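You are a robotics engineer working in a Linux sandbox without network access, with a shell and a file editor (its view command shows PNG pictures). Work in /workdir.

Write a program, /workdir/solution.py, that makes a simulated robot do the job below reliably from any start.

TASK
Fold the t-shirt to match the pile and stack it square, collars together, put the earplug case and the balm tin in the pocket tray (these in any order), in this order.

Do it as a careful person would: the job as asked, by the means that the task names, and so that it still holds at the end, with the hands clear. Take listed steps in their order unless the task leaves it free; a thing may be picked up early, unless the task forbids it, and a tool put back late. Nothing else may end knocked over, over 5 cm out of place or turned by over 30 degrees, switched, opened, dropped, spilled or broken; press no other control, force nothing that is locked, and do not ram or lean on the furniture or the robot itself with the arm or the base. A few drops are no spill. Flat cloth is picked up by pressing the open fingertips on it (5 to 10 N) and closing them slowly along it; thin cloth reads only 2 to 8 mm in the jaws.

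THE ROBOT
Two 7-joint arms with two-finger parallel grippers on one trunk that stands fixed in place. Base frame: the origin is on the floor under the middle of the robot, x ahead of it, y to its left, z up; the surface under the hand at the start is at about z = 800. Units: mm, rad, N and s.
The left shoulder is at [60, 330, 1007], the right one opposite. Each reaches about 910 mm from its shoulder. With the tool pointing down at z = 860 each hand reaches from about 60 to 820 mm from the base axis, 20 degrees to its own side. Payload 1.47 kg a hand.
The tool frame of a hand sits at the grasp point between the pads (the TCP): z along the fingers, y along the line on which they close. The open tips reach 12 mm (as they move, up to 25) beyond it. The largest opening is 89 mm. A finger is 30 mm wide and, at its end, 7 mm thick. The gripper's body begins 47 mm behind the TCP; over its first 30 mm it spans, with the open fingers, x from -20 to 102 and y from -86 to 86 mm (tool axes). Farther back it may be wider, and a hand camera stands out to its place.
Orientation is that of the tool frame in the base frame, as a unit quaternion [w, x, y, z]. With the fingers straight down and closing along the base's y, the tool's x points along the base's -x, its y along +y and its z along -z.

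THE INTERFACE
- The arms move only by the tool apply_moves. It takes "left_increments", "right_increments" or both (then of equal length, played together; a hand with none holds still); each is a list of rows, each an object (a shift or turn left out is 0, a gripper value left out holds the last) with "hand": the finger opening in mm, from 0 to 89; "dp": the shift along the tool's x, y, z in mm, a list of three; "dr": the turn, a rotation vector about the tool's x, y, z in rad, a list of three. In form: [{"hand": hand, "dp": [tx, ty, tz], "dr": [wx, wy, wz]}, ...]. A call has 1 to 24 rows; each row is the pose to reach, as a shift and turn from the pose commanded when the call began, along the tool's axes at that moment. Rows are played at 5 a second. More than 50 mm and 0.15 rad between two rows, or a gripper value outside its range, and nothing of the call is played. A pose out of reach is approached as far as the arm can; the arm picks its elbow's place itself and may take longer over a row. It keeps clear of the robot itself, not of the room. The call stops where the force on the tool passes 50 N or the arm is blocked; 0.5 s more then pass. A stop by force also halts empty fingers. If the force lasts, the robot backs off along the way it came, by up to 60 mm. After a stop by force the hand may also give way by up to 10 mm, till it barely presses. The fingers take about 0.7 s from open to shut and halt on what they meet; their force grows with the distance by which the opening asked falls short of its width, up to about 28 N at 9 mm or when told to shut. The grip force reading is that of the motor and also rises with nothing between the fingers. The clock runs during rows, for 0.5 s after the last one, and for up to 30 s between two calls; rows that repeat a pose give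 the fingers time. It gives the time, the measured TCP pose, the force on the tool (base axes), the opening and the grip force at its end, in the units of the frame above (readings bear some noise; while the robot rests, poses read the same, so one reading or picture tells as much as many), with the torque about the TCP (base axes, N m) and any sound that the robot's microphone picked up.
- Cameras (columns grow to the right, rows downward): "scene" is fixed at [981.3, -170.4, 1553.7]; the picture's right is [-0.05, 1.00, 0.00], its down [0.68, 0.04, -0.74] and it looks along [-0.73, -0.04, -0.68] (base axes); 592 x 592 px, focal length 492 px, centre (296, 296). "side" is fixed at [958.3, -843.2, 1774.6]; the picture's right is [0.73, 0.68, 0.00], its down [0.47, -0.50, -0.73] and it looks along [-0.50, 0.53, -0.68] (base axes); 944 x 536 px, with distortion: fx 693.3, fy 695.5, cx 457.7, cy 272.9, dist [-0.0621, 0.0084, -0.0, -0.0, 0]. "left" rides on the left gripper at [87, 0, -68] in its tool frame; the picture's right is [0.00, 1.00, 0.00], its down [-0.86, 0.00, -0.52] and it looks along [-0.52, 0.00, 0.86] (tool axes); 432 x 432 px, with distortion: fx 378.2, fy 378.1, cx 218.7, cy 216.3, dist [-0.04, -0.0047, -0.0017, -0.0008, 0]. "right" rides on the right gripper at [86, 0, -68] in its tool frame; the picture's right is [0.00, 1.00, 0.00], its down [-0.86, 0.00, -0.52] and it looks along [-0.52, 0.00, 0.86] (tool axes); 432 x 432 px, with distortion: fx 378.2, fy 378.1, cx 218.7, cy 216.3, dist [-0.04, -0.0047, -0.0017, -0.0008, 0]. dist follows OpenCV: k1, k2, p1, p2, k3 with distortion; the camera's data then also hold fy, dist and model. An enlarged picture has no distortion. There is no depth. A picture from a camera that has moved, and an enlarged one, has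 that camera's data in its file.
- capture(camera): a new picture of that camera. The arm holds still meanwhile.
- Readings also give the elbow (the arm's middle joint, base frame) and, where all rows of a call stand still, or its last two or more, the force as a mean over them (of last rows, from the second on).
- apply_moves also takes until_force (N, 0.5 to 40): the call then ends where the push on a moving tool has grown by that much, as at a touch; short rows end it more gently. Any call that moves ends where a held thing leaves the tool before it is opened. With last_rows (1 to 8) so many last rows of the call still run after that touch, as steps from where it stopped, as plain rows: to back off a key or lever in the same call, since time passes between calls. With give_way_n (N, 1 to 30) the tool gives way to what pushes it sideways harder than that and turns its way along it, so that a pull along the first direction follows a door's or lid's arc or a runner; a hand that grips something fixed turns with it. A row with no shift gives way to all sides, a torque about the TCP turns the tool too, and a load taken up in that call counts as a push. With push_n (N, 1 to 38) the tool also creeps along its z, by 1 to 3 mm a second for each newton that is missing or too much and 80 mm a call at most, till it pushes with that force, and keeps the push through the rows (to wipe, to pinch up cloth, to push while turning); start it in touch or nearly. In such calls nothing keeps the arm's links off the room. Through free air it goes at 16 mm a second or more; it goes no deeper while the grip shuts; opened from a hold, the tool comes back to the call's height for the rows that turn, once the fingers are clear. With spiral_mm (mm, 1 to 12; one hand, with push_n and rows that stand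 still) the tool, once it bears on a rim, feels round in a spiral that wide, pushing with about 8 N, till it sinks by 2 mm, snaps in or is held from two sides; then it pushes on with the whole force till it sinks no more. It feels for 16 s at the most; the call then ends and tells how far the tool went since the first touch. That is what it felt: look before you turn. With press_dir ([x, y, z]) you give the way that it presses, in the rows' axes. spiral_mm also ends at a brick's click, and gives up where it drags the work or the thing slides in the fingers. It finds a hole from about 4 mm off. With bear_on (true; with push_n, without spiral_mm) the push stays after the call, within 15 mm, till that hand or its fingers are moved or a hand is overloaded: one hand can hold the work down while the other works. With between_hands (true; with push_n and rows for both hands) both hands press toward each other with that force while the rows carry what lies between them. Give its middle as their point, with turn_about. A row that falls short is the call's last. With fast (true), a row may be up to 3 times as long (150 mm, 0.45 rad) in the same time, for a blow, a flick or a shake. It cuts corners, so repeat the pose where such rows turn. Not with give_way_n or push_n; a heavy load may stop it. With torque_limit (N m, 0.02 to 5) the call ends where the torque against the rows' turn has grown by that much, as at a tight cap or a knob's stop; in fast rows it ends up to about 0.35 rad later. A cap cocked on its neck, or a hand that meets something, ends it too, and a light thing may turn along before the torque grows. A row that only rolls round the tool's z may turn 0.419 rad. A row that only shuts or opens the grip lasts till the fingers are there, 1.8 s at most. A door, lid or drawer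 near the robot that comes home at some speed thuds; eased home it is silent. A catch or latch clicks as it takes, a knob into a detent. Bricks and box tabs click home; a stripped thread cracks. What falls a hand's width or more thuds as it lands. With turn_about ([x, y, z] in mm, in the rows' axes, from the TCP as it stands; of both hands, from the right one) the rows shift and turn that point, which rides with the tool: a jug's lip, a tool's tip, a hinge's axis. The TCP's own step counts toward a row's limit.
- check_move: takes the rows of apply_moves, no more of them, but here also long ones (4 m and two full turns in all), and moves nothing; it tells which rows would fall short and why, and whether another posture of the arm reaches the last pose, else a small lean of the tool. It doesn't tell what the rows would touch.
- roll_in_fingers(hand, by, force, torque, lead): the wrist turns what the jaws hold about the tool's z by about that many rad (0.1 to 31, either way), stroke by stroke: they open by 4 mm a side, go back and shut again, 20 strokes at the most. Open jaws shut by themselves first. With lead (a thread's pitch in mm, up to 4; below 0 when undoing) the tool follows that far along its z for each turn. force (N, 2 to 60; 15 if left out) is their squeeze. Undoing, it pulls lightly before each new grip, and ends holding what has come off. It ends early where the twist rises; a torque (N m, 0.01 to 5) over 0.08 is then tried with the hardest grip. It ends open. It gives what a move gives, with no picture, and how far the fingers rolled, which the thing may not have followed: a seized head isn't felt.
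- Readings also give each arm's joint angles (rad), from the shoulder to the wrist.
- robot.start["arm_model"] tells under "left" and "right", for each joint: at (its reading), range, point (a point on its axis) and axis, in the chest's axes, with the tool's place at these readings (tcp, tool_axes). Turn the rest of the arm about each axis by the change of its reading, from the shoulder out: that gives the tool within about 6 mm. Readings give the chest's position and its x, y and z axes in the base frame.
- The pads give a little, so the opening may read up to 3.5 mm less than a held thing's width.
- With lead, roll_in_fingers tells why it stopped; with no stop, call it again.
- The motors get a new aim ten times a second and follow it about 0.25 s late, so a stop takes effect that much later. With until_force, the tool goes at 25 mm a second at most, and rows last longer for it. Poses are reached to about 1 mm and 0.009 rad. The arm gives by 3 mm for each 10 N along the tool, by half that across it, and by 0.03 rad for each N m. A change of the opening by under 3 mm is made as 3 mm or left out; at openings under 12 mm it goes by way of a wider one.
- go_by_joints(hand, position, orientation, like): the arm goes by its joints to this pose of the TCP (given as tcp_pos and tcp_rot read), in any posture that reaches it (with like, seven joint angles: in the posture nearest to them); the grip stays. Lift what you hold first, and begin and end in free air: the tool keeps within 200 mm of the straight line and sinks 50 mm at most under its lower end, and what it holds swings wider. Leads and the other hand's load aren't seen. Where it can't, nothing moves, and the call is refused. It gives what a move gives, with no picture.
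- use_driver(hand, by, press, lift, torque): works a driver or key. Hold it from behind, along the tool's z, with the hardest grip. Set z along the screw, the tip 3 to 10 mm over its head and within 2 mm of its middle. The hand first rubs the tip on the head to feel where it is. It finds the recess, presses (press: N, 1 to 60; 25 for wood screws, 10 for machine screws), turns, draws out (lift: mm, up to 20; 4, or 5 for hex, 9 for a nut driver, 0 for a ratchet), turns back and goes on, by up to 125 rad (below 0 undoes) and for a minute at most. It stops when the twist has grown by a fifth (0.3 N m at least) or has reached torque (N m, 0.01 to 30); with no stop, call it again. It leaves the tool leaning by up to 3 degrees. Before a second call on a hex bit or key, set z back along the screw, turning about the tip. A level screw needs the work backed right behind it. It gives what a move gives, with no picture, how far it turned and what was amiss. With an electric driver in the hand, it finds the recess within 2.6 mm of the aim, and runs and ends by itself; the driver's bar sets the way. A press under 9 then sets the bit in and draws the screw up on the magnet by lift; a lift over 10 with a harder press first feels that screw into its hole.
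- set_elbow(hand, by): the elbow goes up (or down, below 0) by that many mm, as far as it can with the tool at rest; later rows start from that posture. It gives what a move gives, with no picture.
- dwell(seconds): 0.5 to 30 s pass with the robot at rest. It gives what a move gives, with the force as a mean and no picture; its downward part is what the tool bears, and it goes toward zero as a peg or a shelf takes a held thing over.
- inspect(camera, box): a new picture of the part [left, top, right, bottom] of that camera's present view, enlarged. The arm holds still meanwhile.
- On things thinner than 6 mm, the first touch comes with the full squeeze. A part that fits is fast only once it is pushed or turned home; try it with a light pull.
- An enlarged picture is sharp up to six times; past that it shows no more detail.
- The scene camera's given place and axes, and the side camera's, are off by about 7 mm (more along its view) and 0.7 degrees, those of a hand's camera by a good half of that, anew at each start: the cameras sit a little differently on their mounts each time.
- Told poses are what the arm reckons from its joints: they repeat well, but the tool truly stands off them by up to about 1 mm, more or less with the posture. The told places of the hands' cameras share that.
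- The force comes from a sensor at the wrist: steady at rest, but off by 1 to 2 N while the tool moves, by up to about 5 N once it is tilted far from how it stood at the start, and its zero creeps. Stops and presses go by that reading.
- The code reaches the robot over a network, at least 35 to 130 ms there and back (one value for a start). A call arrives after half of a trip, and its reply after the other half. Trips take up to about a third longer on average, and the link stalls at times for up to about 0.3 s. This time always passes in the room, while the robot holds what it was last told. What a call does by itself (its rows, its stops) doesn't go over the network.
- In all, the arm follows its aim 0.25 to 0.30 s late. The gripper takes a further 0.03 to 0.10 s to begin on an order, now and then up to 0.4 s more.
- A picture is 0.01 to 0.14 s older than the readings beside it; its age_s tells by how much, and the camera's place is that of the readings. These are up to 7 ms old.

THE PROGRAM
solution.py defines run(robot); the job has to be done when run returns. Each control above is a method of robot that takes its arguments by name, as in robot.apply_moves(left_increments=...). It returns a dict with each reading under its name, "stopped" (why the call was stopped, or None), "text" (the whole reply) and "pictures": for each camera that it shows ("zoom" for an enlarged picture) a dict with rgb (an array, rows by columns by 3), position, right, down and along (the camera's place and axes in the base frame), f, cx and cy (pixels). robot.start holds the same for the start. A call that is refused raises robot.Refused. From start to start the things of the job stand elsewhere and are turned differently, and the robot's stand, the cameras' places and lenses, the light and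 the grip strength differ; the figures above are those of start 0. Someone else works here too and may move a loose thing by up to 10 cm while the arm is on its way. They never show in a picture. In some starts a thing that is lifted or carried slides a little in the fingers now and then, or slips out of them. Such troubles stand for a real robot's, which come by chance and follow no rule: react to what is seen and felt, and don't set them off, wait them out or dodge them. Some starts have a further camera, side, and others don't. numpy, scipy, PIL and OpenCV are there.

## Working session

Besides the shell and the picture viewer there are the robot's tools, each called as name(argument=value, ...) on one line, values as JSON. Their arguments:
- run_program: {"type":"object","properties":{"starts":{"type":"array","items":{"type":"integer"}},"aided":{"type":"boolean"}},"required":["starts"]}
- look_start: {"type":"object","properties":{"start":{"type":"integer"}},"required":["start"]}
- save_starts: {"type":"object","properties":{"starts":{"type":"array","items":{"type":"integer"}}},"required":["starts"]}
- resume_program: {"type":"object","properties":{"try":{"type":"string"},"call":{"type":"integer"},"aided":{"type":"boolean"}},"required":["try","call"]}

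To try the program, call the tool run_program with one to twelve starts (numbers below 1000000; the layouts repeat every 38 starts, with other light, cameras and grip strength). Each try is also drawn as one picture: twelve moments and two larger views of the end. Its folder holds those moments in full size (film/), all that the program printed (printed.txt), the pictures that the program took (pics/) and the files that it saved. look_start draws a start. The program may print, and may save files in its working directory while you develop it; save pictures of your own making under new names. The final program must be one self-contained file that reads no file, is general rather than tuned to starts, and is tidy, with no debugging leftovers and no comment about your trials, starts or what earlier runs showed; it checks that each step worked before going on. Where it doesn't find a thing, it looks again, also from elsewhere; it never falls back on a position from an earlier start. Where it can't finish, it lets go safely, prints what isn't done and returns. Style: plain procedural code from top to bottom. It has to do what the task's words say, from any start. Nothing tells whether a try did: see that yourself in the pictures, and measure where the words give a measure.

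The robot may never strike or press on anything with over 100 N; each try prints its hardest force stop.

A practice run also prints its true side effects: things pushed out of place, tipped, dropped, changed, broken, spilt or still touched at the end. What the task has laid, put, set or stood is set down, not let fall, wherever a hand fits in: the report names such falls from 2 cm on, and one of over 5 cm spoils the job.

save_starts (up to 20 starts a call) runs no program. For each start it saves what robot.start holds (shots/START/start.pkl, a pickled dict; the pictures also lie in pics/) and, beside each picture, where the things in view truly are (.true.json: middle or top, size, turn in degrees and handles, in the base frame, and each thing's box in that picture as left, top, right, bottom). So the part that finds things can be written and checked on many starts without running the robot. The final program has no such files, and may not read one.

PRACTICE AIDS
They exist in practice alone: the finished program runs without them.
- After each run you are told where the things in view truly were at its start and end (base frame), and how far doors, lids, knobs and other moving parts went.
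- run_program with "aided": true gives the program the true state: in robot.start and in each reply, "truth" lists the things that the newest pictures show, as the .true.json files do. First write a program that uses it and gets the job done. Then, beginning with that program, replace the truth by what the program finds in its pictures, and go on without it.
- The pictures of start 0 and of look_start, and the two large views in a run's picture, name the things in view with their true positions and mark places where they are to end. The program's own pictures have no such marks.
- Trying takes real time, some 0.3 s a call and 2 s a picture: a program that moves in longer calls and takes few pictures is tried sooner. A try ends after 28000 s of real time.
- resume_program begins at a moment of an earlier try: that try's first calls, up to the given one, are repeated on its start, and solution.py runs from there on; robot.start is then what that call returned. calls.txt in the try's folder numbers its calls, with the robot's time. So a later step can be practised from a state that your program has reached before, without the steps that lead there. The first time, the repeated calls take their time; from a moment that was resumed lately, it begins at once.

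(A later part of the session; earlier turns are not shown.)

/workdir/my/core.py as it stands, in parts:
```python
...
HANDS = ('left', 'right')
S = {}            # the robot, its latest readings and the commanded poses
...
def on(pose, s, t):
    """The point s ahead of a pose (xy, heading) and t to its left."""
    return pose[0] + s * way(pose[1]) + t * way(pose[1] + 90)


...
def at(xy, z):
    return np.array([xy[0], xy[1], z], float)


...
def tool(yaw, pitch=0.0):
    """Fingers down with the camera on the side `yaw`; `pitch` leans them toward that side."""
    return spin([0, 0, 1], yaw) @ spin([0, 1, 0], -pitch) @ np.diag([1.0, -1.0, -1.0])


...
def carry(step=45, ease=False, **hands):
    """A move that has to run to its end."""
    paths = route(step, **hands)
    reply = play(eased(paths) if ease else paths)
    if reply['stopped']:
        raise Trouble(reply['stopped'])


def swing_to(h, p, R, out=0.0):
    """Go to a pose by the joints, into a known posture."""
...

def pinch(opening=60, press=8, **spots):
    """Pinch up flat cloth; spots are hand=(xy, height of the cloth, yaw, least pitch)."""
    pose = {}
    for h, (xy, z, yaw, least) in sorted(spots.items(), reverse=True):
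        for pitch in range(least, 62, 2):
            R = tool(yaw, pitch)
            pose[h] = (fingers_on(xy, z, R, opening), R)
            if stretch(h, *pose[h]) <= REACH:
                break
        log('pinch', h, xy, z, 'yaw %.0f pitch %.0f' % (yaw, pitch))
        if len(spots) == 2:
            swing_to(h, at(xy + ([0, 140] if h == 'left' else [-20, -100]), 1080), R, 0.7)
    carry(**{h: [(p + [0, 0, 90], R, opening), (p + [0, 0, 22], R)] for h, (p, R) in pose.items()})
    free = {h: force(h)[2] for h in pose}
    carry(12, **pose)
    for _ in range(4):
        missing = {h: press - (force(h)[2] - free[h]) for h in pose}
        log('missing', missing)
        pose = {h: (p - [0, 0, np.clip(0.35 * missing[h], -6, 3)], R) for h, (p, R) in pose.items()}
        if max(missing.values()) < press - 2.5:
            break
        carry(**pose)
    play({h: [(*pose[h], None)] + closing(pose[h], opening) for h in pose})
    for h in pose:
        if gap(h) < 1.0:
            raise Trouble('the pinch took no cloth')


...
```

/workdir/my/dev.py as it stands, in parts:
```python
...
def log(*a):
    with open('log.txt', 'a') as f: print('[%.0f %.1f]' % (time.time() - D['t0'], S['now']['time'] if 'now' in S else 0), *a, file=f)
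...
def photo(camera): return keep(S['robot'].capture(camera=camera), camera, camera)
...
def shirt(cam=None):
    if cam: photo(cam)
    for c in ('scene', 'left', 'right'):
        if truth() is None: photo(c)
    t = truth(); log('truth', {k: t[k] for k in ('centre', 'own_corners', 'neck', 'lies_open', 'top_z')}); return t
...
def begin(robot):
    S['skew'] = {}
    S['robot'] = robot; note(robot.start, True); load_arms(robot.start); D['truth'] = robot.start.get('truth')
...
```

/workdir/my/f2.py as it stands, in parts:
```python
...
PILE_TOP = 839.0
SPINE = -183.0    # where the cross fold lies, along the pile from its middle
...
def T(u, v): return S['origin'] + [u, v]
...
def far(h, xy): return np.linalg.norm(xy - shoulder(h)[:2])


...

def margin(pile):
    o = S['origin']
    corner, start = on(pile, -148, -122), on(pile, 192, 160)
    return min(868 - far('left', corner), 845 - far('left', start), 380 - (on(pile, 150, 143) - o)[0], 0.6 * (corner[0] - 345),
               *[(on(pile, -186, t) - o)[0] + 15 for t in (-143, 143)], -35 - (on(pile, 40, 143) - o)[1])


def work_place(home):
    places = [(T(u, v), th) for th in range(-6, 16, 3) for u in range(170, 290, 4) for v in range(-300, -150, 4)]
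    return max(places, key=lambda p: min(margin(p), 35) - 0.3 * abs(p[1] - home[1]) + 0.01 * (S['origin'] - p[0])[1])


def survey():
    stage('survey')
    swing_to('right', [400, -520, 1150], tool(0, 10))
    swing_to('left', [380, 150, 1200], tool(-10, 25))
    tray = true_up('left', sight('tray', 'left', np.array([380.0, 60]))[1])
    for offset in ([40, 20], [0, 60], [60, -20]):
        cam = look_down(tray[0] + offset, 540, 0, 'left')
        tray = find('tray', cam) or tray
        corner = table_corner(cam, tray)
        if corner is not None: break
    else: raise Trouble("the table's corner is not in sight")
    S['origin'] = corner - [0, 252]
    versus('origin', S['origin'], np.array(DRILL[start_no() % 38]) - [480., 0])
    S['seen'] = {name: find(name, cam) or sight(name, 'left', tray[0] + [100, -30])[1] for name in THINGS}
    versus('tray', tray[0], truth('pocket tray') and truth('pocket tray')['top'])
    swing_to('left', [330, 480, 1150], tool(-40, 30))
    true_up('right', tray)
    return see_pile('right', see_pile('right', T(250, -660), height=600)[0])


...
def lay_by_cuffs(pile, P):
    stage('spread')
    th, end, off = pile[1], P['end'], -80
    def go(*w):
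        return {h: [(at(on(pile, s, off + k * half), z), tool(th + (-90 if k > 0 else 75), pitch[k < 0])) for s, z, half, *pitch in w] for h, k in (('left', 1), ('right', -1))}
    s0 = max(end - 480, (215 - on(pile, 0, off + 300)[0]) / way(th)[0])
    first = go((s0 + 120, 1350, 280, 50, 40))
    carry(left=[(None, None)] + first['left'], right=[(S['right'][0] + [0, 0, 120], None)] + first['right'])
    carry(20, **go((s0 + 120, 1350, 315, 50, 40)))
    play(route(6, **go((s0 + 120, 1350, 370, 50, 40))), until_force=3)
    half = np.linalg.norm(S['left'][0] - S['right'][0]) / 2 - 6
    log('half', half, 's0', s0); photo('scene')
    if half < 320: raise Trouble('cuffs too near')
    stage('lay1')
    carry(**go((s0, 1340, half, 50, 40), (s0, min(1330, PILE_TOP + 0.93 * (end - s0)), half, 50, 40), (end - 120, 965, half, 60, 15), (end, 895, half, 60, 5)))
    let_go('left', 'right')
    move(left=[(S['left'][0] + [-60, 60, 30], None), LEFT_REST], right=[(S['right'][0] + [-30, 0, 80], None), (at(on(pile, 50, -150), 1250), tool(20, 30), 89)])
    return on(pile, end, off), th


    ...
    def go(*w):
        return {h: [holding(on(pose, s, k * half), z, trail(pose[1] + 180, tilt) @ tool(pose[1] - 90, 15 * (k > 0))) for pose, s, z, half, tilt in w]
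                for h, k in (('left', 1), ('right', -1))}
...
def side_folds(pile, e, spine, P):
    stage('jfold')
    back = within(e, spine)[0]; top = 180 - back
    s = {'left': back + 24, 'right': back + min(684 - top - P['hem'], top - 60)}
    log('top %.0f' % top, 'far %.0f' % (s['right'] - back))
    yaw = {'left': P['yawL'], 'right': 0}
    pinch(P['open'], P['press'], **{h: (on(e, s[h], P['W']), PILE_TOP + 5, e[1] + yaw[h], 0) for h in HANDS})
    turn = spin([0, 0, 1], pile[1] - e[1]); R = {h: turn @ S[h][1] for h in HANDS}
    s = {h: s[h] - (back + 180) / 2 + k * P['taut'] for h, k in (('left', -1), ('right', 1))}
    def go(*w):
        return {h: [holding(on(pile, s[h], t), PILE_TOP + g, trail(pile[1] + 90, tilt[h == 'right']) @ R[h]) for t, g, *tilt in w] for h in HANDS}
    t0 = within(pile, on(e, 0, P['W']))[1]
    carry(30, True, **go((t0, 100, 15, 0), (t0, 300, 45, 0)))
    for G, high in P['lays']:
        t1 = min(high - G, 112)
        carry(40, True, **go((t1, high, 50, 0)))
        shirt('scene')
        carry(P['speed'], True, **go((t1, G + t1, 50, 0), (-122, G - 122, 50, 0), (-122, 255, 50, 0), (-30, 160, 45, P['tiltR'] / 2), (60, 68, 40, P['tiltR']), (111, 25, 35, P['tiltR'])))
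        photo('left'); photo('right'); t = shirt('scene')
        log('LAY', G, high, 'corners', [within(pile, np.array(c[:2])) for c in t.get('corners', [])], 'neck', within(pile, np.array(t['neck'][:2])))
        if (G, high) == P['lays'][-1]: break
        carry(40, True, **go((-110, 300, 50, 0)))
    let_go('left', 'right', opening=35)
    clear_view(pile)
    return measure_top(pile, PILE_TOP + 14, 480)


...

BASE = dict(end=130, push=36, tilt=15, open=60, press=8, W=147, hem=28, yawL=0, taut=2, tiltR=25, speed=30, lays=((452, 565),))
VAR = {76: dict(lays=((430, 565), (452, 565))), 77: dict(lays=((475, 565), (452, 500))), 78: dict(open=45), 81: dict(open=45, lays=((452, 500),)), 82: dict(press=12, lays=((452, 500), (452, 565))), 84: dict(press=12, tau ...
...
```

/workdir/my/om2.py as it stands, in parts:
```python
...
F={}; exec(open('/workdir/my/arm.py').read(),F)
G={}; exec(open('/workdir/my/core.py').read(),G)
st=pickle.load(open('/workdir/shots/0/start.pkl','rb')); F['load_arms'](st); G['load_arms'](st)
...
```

```bash
cd /workdir; python3 - <<'E'
c=open('my/core.py').read()
c=c.replace("def pinch(opening=60, press=8, **spots):","def pinch(opening=60, press=8, elbow=0.7, **spots):")
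c=c.replace("1080), R, 0.7)","1080), R, elbow if h == 'right' else 0.7)")
c=c.replace("for pitch in range(least, 62, 2):","for pitch in range(least, 62, 2) if least >= 0 else range(least, -62, -2):")
c=c.replace("(p + [0, 0, 90], R, opening), (p + [0, 0, 22], R)]","(p + [0, 0, 55], R, opening), (p + [0, 0, 22], R)]")
open('my/core.py','w').write(c)
f=open('my/f2.py').read()
f=f.replace("pinch(P['open'], P['press'], **{h: (on(e, s[h], P['W']), PILE_TOP + 5, e[1] + yaw[h], 0) for h in HANDS})",
 "pinch(P['open'], P['press'], 1.25, **{h: (on(e, s[h], P['W']), PILE_TOP + 5, e[1] + yaw[h], (-8 if P['yawL'] else 8) * (h == 'left')) for h in HANDS})")
f=f.replace("go((t0, 100, 15, 0), (t0, 300, 45, 0))","go((t0, 70, 25, 0), (t0, 300, 45, 0))")
f=f.replace("yawL=0, taut=2, tiltR=25","yawL=180, taut=2, tiltR=10")
f=f.replace("min(margin(p), 35) - 0.3 * abs(p[1] - home[1])","min(margin(p), 22) - 0.2 * abs(p[1] - home[1]) - 0.35 * max(p[1], 0)")
open('my/f2.py','w').write(f)
E
cat my/core.py my/dev.py my/things.py my/f2.py > solution.py; (python3 my/mock.py solution.py 0 2 8 10 > /tmp/a.txt 2>&1 & python3 my/mock.py solution.py 11 27 3 9 > /tmp/b.txt 2>&1; wait); cat /tmp/a.txt /tmp/b.txt | cut -c1-200
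```

```text
0 (737, -40) t=268 home [ 258. -697.] -12.9 goal [ 242. -264.] 12 margin 21 
   ('jfold', 'arms') 7 hand-elbow at [ 362. -440. 1154.] [ 635. -396. 1161.] q [-0.7, 0.5, 1.0, 1.0, -0.5, 1.7, -0.1]  
2 (687, -40) t=266 home [ 239. -695.] 8.8 goal [ 262. -280.] 15 margin 8 
   ('spread', 'err right') 11 at [ 478. -648. 1229.] 
   ('lay2', 'arms') 14 hand-sh at [ 252. -228.  869.] [ 357. -619.  869.] q [-1.4, -0.1, 0.6, 2.5, 0.5, 0.7, 0.1] 
   ('jfold', 'arms') -31 hand-fore2 at [ 281. -243. 1393.] [ 550. -185. 1399.] q [-1.2, -0.2, 1.1, 1.1, 0.4, 1.4, -0.1]  
8 (837, -190) t=319 home [ 242. -661.] -5.1 goal [ 170. -172.] 0 margin -6 
   ('jfold', 'arms') 24 hand-elbow at [ 365. -459. 1109.] [ 640. -473. 1116.] q [-0.7, 0.7, 1.0, 0.9, -0.6, 1.8, 0.0]  TROUBLE the case did not get into the tray

10 (737, -190) t=281 home [ 274. -700.] 9.2 goal [ 230. -180.] 0 margin -4 
   ('jfold', 'arms') 9 hand-elbow at [ 325. -467. 1177.] [ 600. -480. 1184.] q [-0.9, 0.5, 1.1, 0.9, -0.5, 1.8, -0.0] 
   ('jfold', 'drill right') 16 at [ 600. -253.  907.]  
11 (787, -190) t=280 home [ 232. -685.] 2.8 goal [ 194. -176.] -3 margin 0 
   ('jfold', 'arms') 22 hand-elbow at [ 334. -454. 1177.] [ 609. -482. 1184.] q [-0.9, 0.5, 1.1, 0.9, -0.5, 1.8, 0.0] 
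   ('jfold', 'drill right') 26 at [ 620. -255.  907.]  
27 (687, 10) t=264 home [ 261. -694.] -10.6 goal [ 262. -300.] 15 margin 8 
   ('lay2', 'arms') 30 j7-elbow at [ 251. -165. 1027.] [ 340. -594. 1030.] q [-1.4, -0.5, 0.4, 2.3, 0.5, 1.2, 0.2] 
   ('jfold', 'arms') -84 j7-fore1 at [ 338. -425. 1177.] [ 607. -367. 1184.] q [-2.6, -0.5, 2.0, 0.9, 0.5, 1.9, -0.6]  
3 (787, 10) t=247 home [ 230. -698.] 8.4 goal [ 210. -300.] 6 margin 23 
   ('lay1', 'drill left') 29 at [651.   1. 953.] 
   ('jfold', 'arms') 22 hand-elbow at [ 367. -435. 1109.] [ 643. -444. 1116.] q [-0.7, 0.7, 1.0, 0.9, -0.6, 1.8, 0.0]  
9 (837, -40) t=326 home [ 270. -696.] 2.9 goal [ 194. -248.] 0 margin 23  TROUBLE the case did not get into the tray
```

```bash
cd /workdir; cat >> my/stubs.py <<'E'
if os.environ.get('ONLY'):
    def run(robot):
        begin(robot); P = {**BASE, **eval(os.environ['ONLY'])}; S['origin'] = _o; pile = work_place(_home); log('home', pile[0] - _o, pile[1])
        swing_to('left', [400, 160, 1080], tool(-60, 20)); swing_to('right', at(on(pile, -30, -40), 1230), tool(0, 30))
        side_folds(pile, (on(pile, 0, -60), pile[1]), on(pile, SPINE, -60), P)
E
python3 - <<'E'
f=open('/workdir/my/f2.py').read()
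a=f.index("    carry(30, True, **go((t0, 70"); b=f.index("        photo('left'); photo('right'); t = shirt('scene')")
f=f[:a]+'''    L, V = P['tiltL'], P['away']
    carry(30, True, **go((t0, 70, 25, 0), (t0, 300, L, V / 2)))
    for G, high in P['lays']:
        t1 = min(high - G, 112)
        carry(40, True, **go((t1, high, L, V)))
        shirt('scene')
        carry(P['speed'], True, **go((t1, G + t1, L, V), (-122, G - 122, L, V), (-122, 255, L, V), (-30, 160, 45, V / 2), (60, 68, 40, 0), (111, 25, 35, P['tiltR'])))
'''+f[b:]
f=f.replace("go((-110, 300, 50, 0))","go((-110, 300, L, V))").replace("P['press'], 1.25,","P['press'], P['out'],").replace("tiltR=10,","tiltR=10, tiltL=50, away=-30, out=1.0,")
open('/workdir/my/f2.py','w').write(f)
E
cat my/core.py my/dev.py my/things.py my/f2.py > solution.py
t() { echo "== $1"; ONLY="dict($1)" python3 my/mock.py solution.py $2 2>&1 | grep -v "^$" | sed "s/('jfold', //; s/ t=[0-9]* home//" | cut -c1-150; }
(t "away=-30,out=1.0" "0 2 10 27 9" > /tmp/a.txt & t "away=-40,out=0.7,yawL=0,tiltL=65" "38 40 48 65 47" > /tmp/b.txt; wait); cat /tmp/a.txt /tmp/b.txt
```

```text
== away=-30,out=1.0
0 (737, -40) [ 242. -264.] 12 
   'arms') 15 hand-elbow at [ 362. -440. 1132.] [ 636. -405. 1136.] q [-0.8, 0.6, 0.9, 0.9, 0.0, 1.7, -0.2]  
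2 (687, -40) [ 262. -280.] 15 
   'arms') -3 hand-elbow at [ 340. -463. 1132.] [ 612. -413. 1136.] q [-0.9, 0.7, 1.0, 0.9, -0.1, 1.8, -0.2]  
10 (737, -190) [ 230. -180.] 0 
   'arms') 24 hand-elbow at [ 325. -475. 1132.] [ 600. -497. 1136.] q [-1.0, 0.7, 1.1, 0.9, -0.1, 1.8, -0.1] 
   'drill right') 16 at [ 601. -253.  907.]  
27 (687, 10) [ 262. -300.] 15 
   'arms') -2 hand-elbow at [ 340. -433. 1132.] [ 612. -383. 1136.] q [-0.8, 0.7, 1.0, 0.9, -0.0, 1.8, -0.2]  
9 (837, -40) [ 194. -248.] 0  
== away=-40,out=0.7,yawL=0,tiltL=65
38 (737, -40) [ 242. -264.] 12 
   'arms') 26 hand-elbow at [ 362. -437. 1150.] [ 637. -407. 1157.] q [-0.9, 0.6, 0.8, 0.9, 0.3, 1.7, -0.2]  
40 (687, -40) [ 262. -280.] 15 
   'arms') -8 hand-elbow at [ 339. -460. 1150.] [ 612. -416. 1157.] q [-0.8, 0.6, 0.7, 0.9, 0.3, 1.8, -0.3]  
48 (737, -190) [ 230. -180.] 0 
   'arms') 22 hand-elbow at [ 325. -472. 1150.] [ 600. -500. 1157.] q [-1.0, 0.6, 0.8, 0.9, 0.3, 1.8, -0.2] 
   'drill right') 16 at [ 600. -253.  907.]  
65 (687, 10) [ 262. -300.] 15 
   'arms') 1 hand-elbow at [ 339. -430. 1150.] [ 612. -386. 1157.] q [-0.8, 0.6, 0.7, 0.9, 0.3, 1.8, -0.3]  
47 (837, -40) [ 194. -248.] 0  
```

```bash
cd /workdir; python3 - <<'E'
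f=open('/workdir/my/f2.py').read()
a=f.index("def margin("); b=f.index("def survey(")
f=f[:a]+'''def from_drill(xy):
    u, v = xy - S['origin']
    return np.hypot(max(430 - u, 0), max(-v, 0))


def margin(pile):
    o = S['origin']
    corner = on(pile, -148, -118)
    return min(868 - far('left', corner), 845 - far('left', on(pile, 192, 150)), 0.6 * (corner[0] - 360), from_drill(on(pile, 232, 150)) - 35,
               from_drill(on(pile, 192, 185)) - 20, 350 - (on(pile, 55, 273) - o)[0],
               *[(on(pile, -186, t) - o)[0] + 15 for t in (-143, 143)], -35 - (on(pile, 40, 143) - o)[1])


def work_place(home):
    places = [(T(u, v), th) for th in range(-6, 16, 3) for u in range(170, 320, 5) for v in range(-300, -150, 5)]
    return max(places, key=lambda p: min(margin(p), 20) - 0.2 * abs(p[1] - home[1]) - 0.35 * max(p[1], 0) + 0.01 * (S['origin'] - p[0])[1])


'''+f[b:]
f=f.replace("th, end, off = pile[1], P['end'], -80","th, end, off = pile[1], np.clip(T(330, 0)[0] - on(pile, 0, 273)[0], 60, 130), -80")
f=f.replace("(-122, G - 122, L, V), (-122, 255, L, V)","(-118, G - 118, L, V), (-118, 252, L, V)")
open('/workdir/my/f2.py','w').write(f)
E
cat my/core.py my/dev.py my/things.py my/f2.py > solution.py
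t() { echo "== $1"; ONLY="dict($1)" python3 my/mock.py solution.py $2 2>&1 | grep -v "^$" | sed "s/('jfold', //; s/ t=[0-9]* home//" | cut -c1-150; }
(t "away=-30,out=1.0" "0 2 10 27 9 8 11 6 1 24" > /tmp/a.txt & t "away=-40,out=0.8,yawL=0,tiltL=65" "38 40 48 65 47 46 49 44 39 62" > /tmp/b.txt; wait); cat /tmp/a.txt /tmp/b.txt
```

```text
== away=-30,out=1.0
0 (737, -40) [ 280. -280.] 3  
2 (687, -40) [ 315. -265.] 9 
   'drill right') 37 at [ 616. -172.  907.]  
10 (737, -190) [ 245. -185.] -3 
   'drill right') 27 at [ 621. -267.  882.]  
27 (687, 10) [ 315. -300.] 9  
9 (837, -40) [ 195. -240.] 0  
8 (837, -190) [ 170. -170.] 0  
11 (787, -190) [ 195. -180.] 0 
   'arms') 34 hand-elbow at [ 340. -471. 1132.] [ 616. -493. 1136.] q [-1.0, 0.7, 1.1, 0.9, -0.1, 1.7, -0.1] 
   'drill right') 25 at [ 616. -253.  907.]  
6 (737, -140) [ 260. -210.] 0 
   'drill right') 32 at [ 630. -236.  882.]  
1 (737, -90) [ 280. -235.] 3 
   'drill right') 28 at [ 644. -202.  907.]  
24 (787, -140) [ 215. -200.] 0 
   'drill right') 35 at [ 636. -223.  907.]  
== away=-40,out=0.8,yawL=0,tiltL=65
38 (737, -40) [ 280. -280.] 3  
40 (687, -40) [ 315. -265.] 9 
   'arms') 35 j7-fore2 at [ 348. -244.  922.] [ 617. -202.  920.] q [-0.4, 0.5, 0.8, 1.7, -0.4, 1.1, 0.3] 
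   'drill right') 37 at [ 616. -172.  907.]  
48 (737, -190) [ 245. -185.] -3 
   'drill right') 27 at [ 621. -267.  882.]  
65 (687, 10) [ 315. -300.] 9  
47 (837, -40) [ 195. -240.] 0  
46 (837, -190) [ 170. -170.] 0  
49 (787, -190) [ 195. -180.] 0 
   'drill right') 25 at [ 616. -253.  907.]  
44 (737, -140) [ 260. -210.] 0 
   'drill right') 32 at [ 631. -236.  882.]  
39 (737, -90) [ 280. -235.] 3 
   'drill right') 28 at [ 644. -202.  907.]  
62 (787, -140) [ 215. -200.] 0 
   'drill right') 35 at [ 636. -223.  907.]  
```

```bash
cd /workdir; python3 - <<'E'
f=open('/workdir/my/f2.py').read()
a=f.index("VAR = {"); b=f.index("def run(")
f=f[:a]+'''A = dict(away=-40, out=0.8, yawL=0, tiltL=62)
VAR = {76: dict(lays=((430, 565), (452, 565))), 77: dict(A, lays=((475, 565), (452, 500))), 78: dict(open=45), 81: dict(A, open=45, lays=((452, 500),)), 82: dict(press=12, lays=((452, 500), (452, 565))), 84: dict(A, press=12, taut=5),
       85: dict(taut=5, speed=20), 86: dict(A, hem=15, lays=((465, 565),)), 87: dict(lays=((440, 565),)), 103: dict(A), 80: dict(open=45, press=12, taut=5), 83: dict(A, lays=((452, 565), (440, 520)))}
'''+f[b:]
open('/workdir/my/f2.py','w').write(f)
E
cat my/core.py my/dev.py my/things.py my/f2.py > solution.py
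t() { python3 my/mock.py solution.py $1 2>&1 | grep -v "^$" | cut -c1-170; }
(t "76 78 82 85 87 80" > /tmp/a.txt & t "77 81 84 86 103 83" > /tmp/b.txt; wait); cat /tmp/a.txt /tmp/b.txt
```

```text
76 (737, -40) t=331 home [ 266. -661.] 5.1 goal [ 280. -280.] 3 margin 21  TROUBLE the case did not get into the tray
78 (687, -40) t=268 home [ 247. -664.] 0.5 goal [ 315. -265.] 9 margin 21 
   ('jfold', 'drill right') 37 at [ 616. -172.  907.] 
   ('home', 'drill right') 21 at [ 560. -117.  907.]  
82 (737, -140) t=291 home [ 276. -667.] -7.9 goal [ 260. -210.] 0 margin 5 
   ('jfold', 'drill right') 32 at [ 630. -236.  882.]  
85 (837, -40) t=277 home [ 228. -686.] -1.0 goal [ 195. -240.] 0 margin 21  
87 (787, -190) t=277 home [ 255. -671.] -9.2 goal [ 195. -180.] 0 margin -5 
   ('jfold', 'arms') 35 hand-elbow at [ 340. -471. 1127.] [ 616. -493. 1131.] q [-1.0, 0.7, 1.1, 0.9, -0.1, 1.7, -0.1] 
   ('jfold', 'drill right') 25 at [ 616. -253.  907.]  
80 (787, -40) t=277 home [ 263. -709.] -13.0 goal [ 245. -215.] -3 margin 20 
   ('jfold', 'limit left') j3 3.05 at [ 390. -193.  940.] 
   ('jfold', 'err left') 22 at [ 394. -125.  879.] 
   ('home', 'limit left') j3 3.05 at [ 395.  195. 1090.]  
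77 (737, -90) t=280 home [ 265. -682.] -7.2 goal [ 280. -235.] 3 margin 18 
   ('jfold', 'drill right') 28 at [ 644. -202.  907.]  
81 (787, 10) t=267 home [ 248. -699.] 11.5 goal [ 235. -300.] 0 margin 20  
84 (837, -190) t=268 home [ 263. -665.] 7.0 goal [ 170. -170.] 0 margin -8  
86 (737, -190) t=280 home [ 257. -701.] 3.2 goal [ 245. -185.] -3 margin -10 
   ('jfold', 'drill right') 23 at [ 631. -267.  882.]  
103 (687, 10) t=266 home [ 242. -699.] -8.9 goal [ 315. -300.] 9 margin 21 
   ('home', 'drill right') 34 at [578. -99. 817.]  
83 (787, -90) t=291 home [ 242. -708.] 3.6 goal [ 230. -230.] 3 margin 20  
```

```bash
cd /workdir; sed -i 's/78: dict(open=45)/78: dict(A, open=45)/; s/82: dict(press=12, lays/82: dict(A, press=12, lays/; s/80: dict(open=45, press=12/80: dict(A, open=45, press=12/' my/f2.py; cat my/core.py my/dev.py my/things.py my/f2.py > solution.py; python3 my/mock.py solution.py 80 | cut -c1-150
```

```text
80 (787, -40) t=276 home [ 263. -709.] -13.0 goal [ 245. -215.] -3 margin 20  
```

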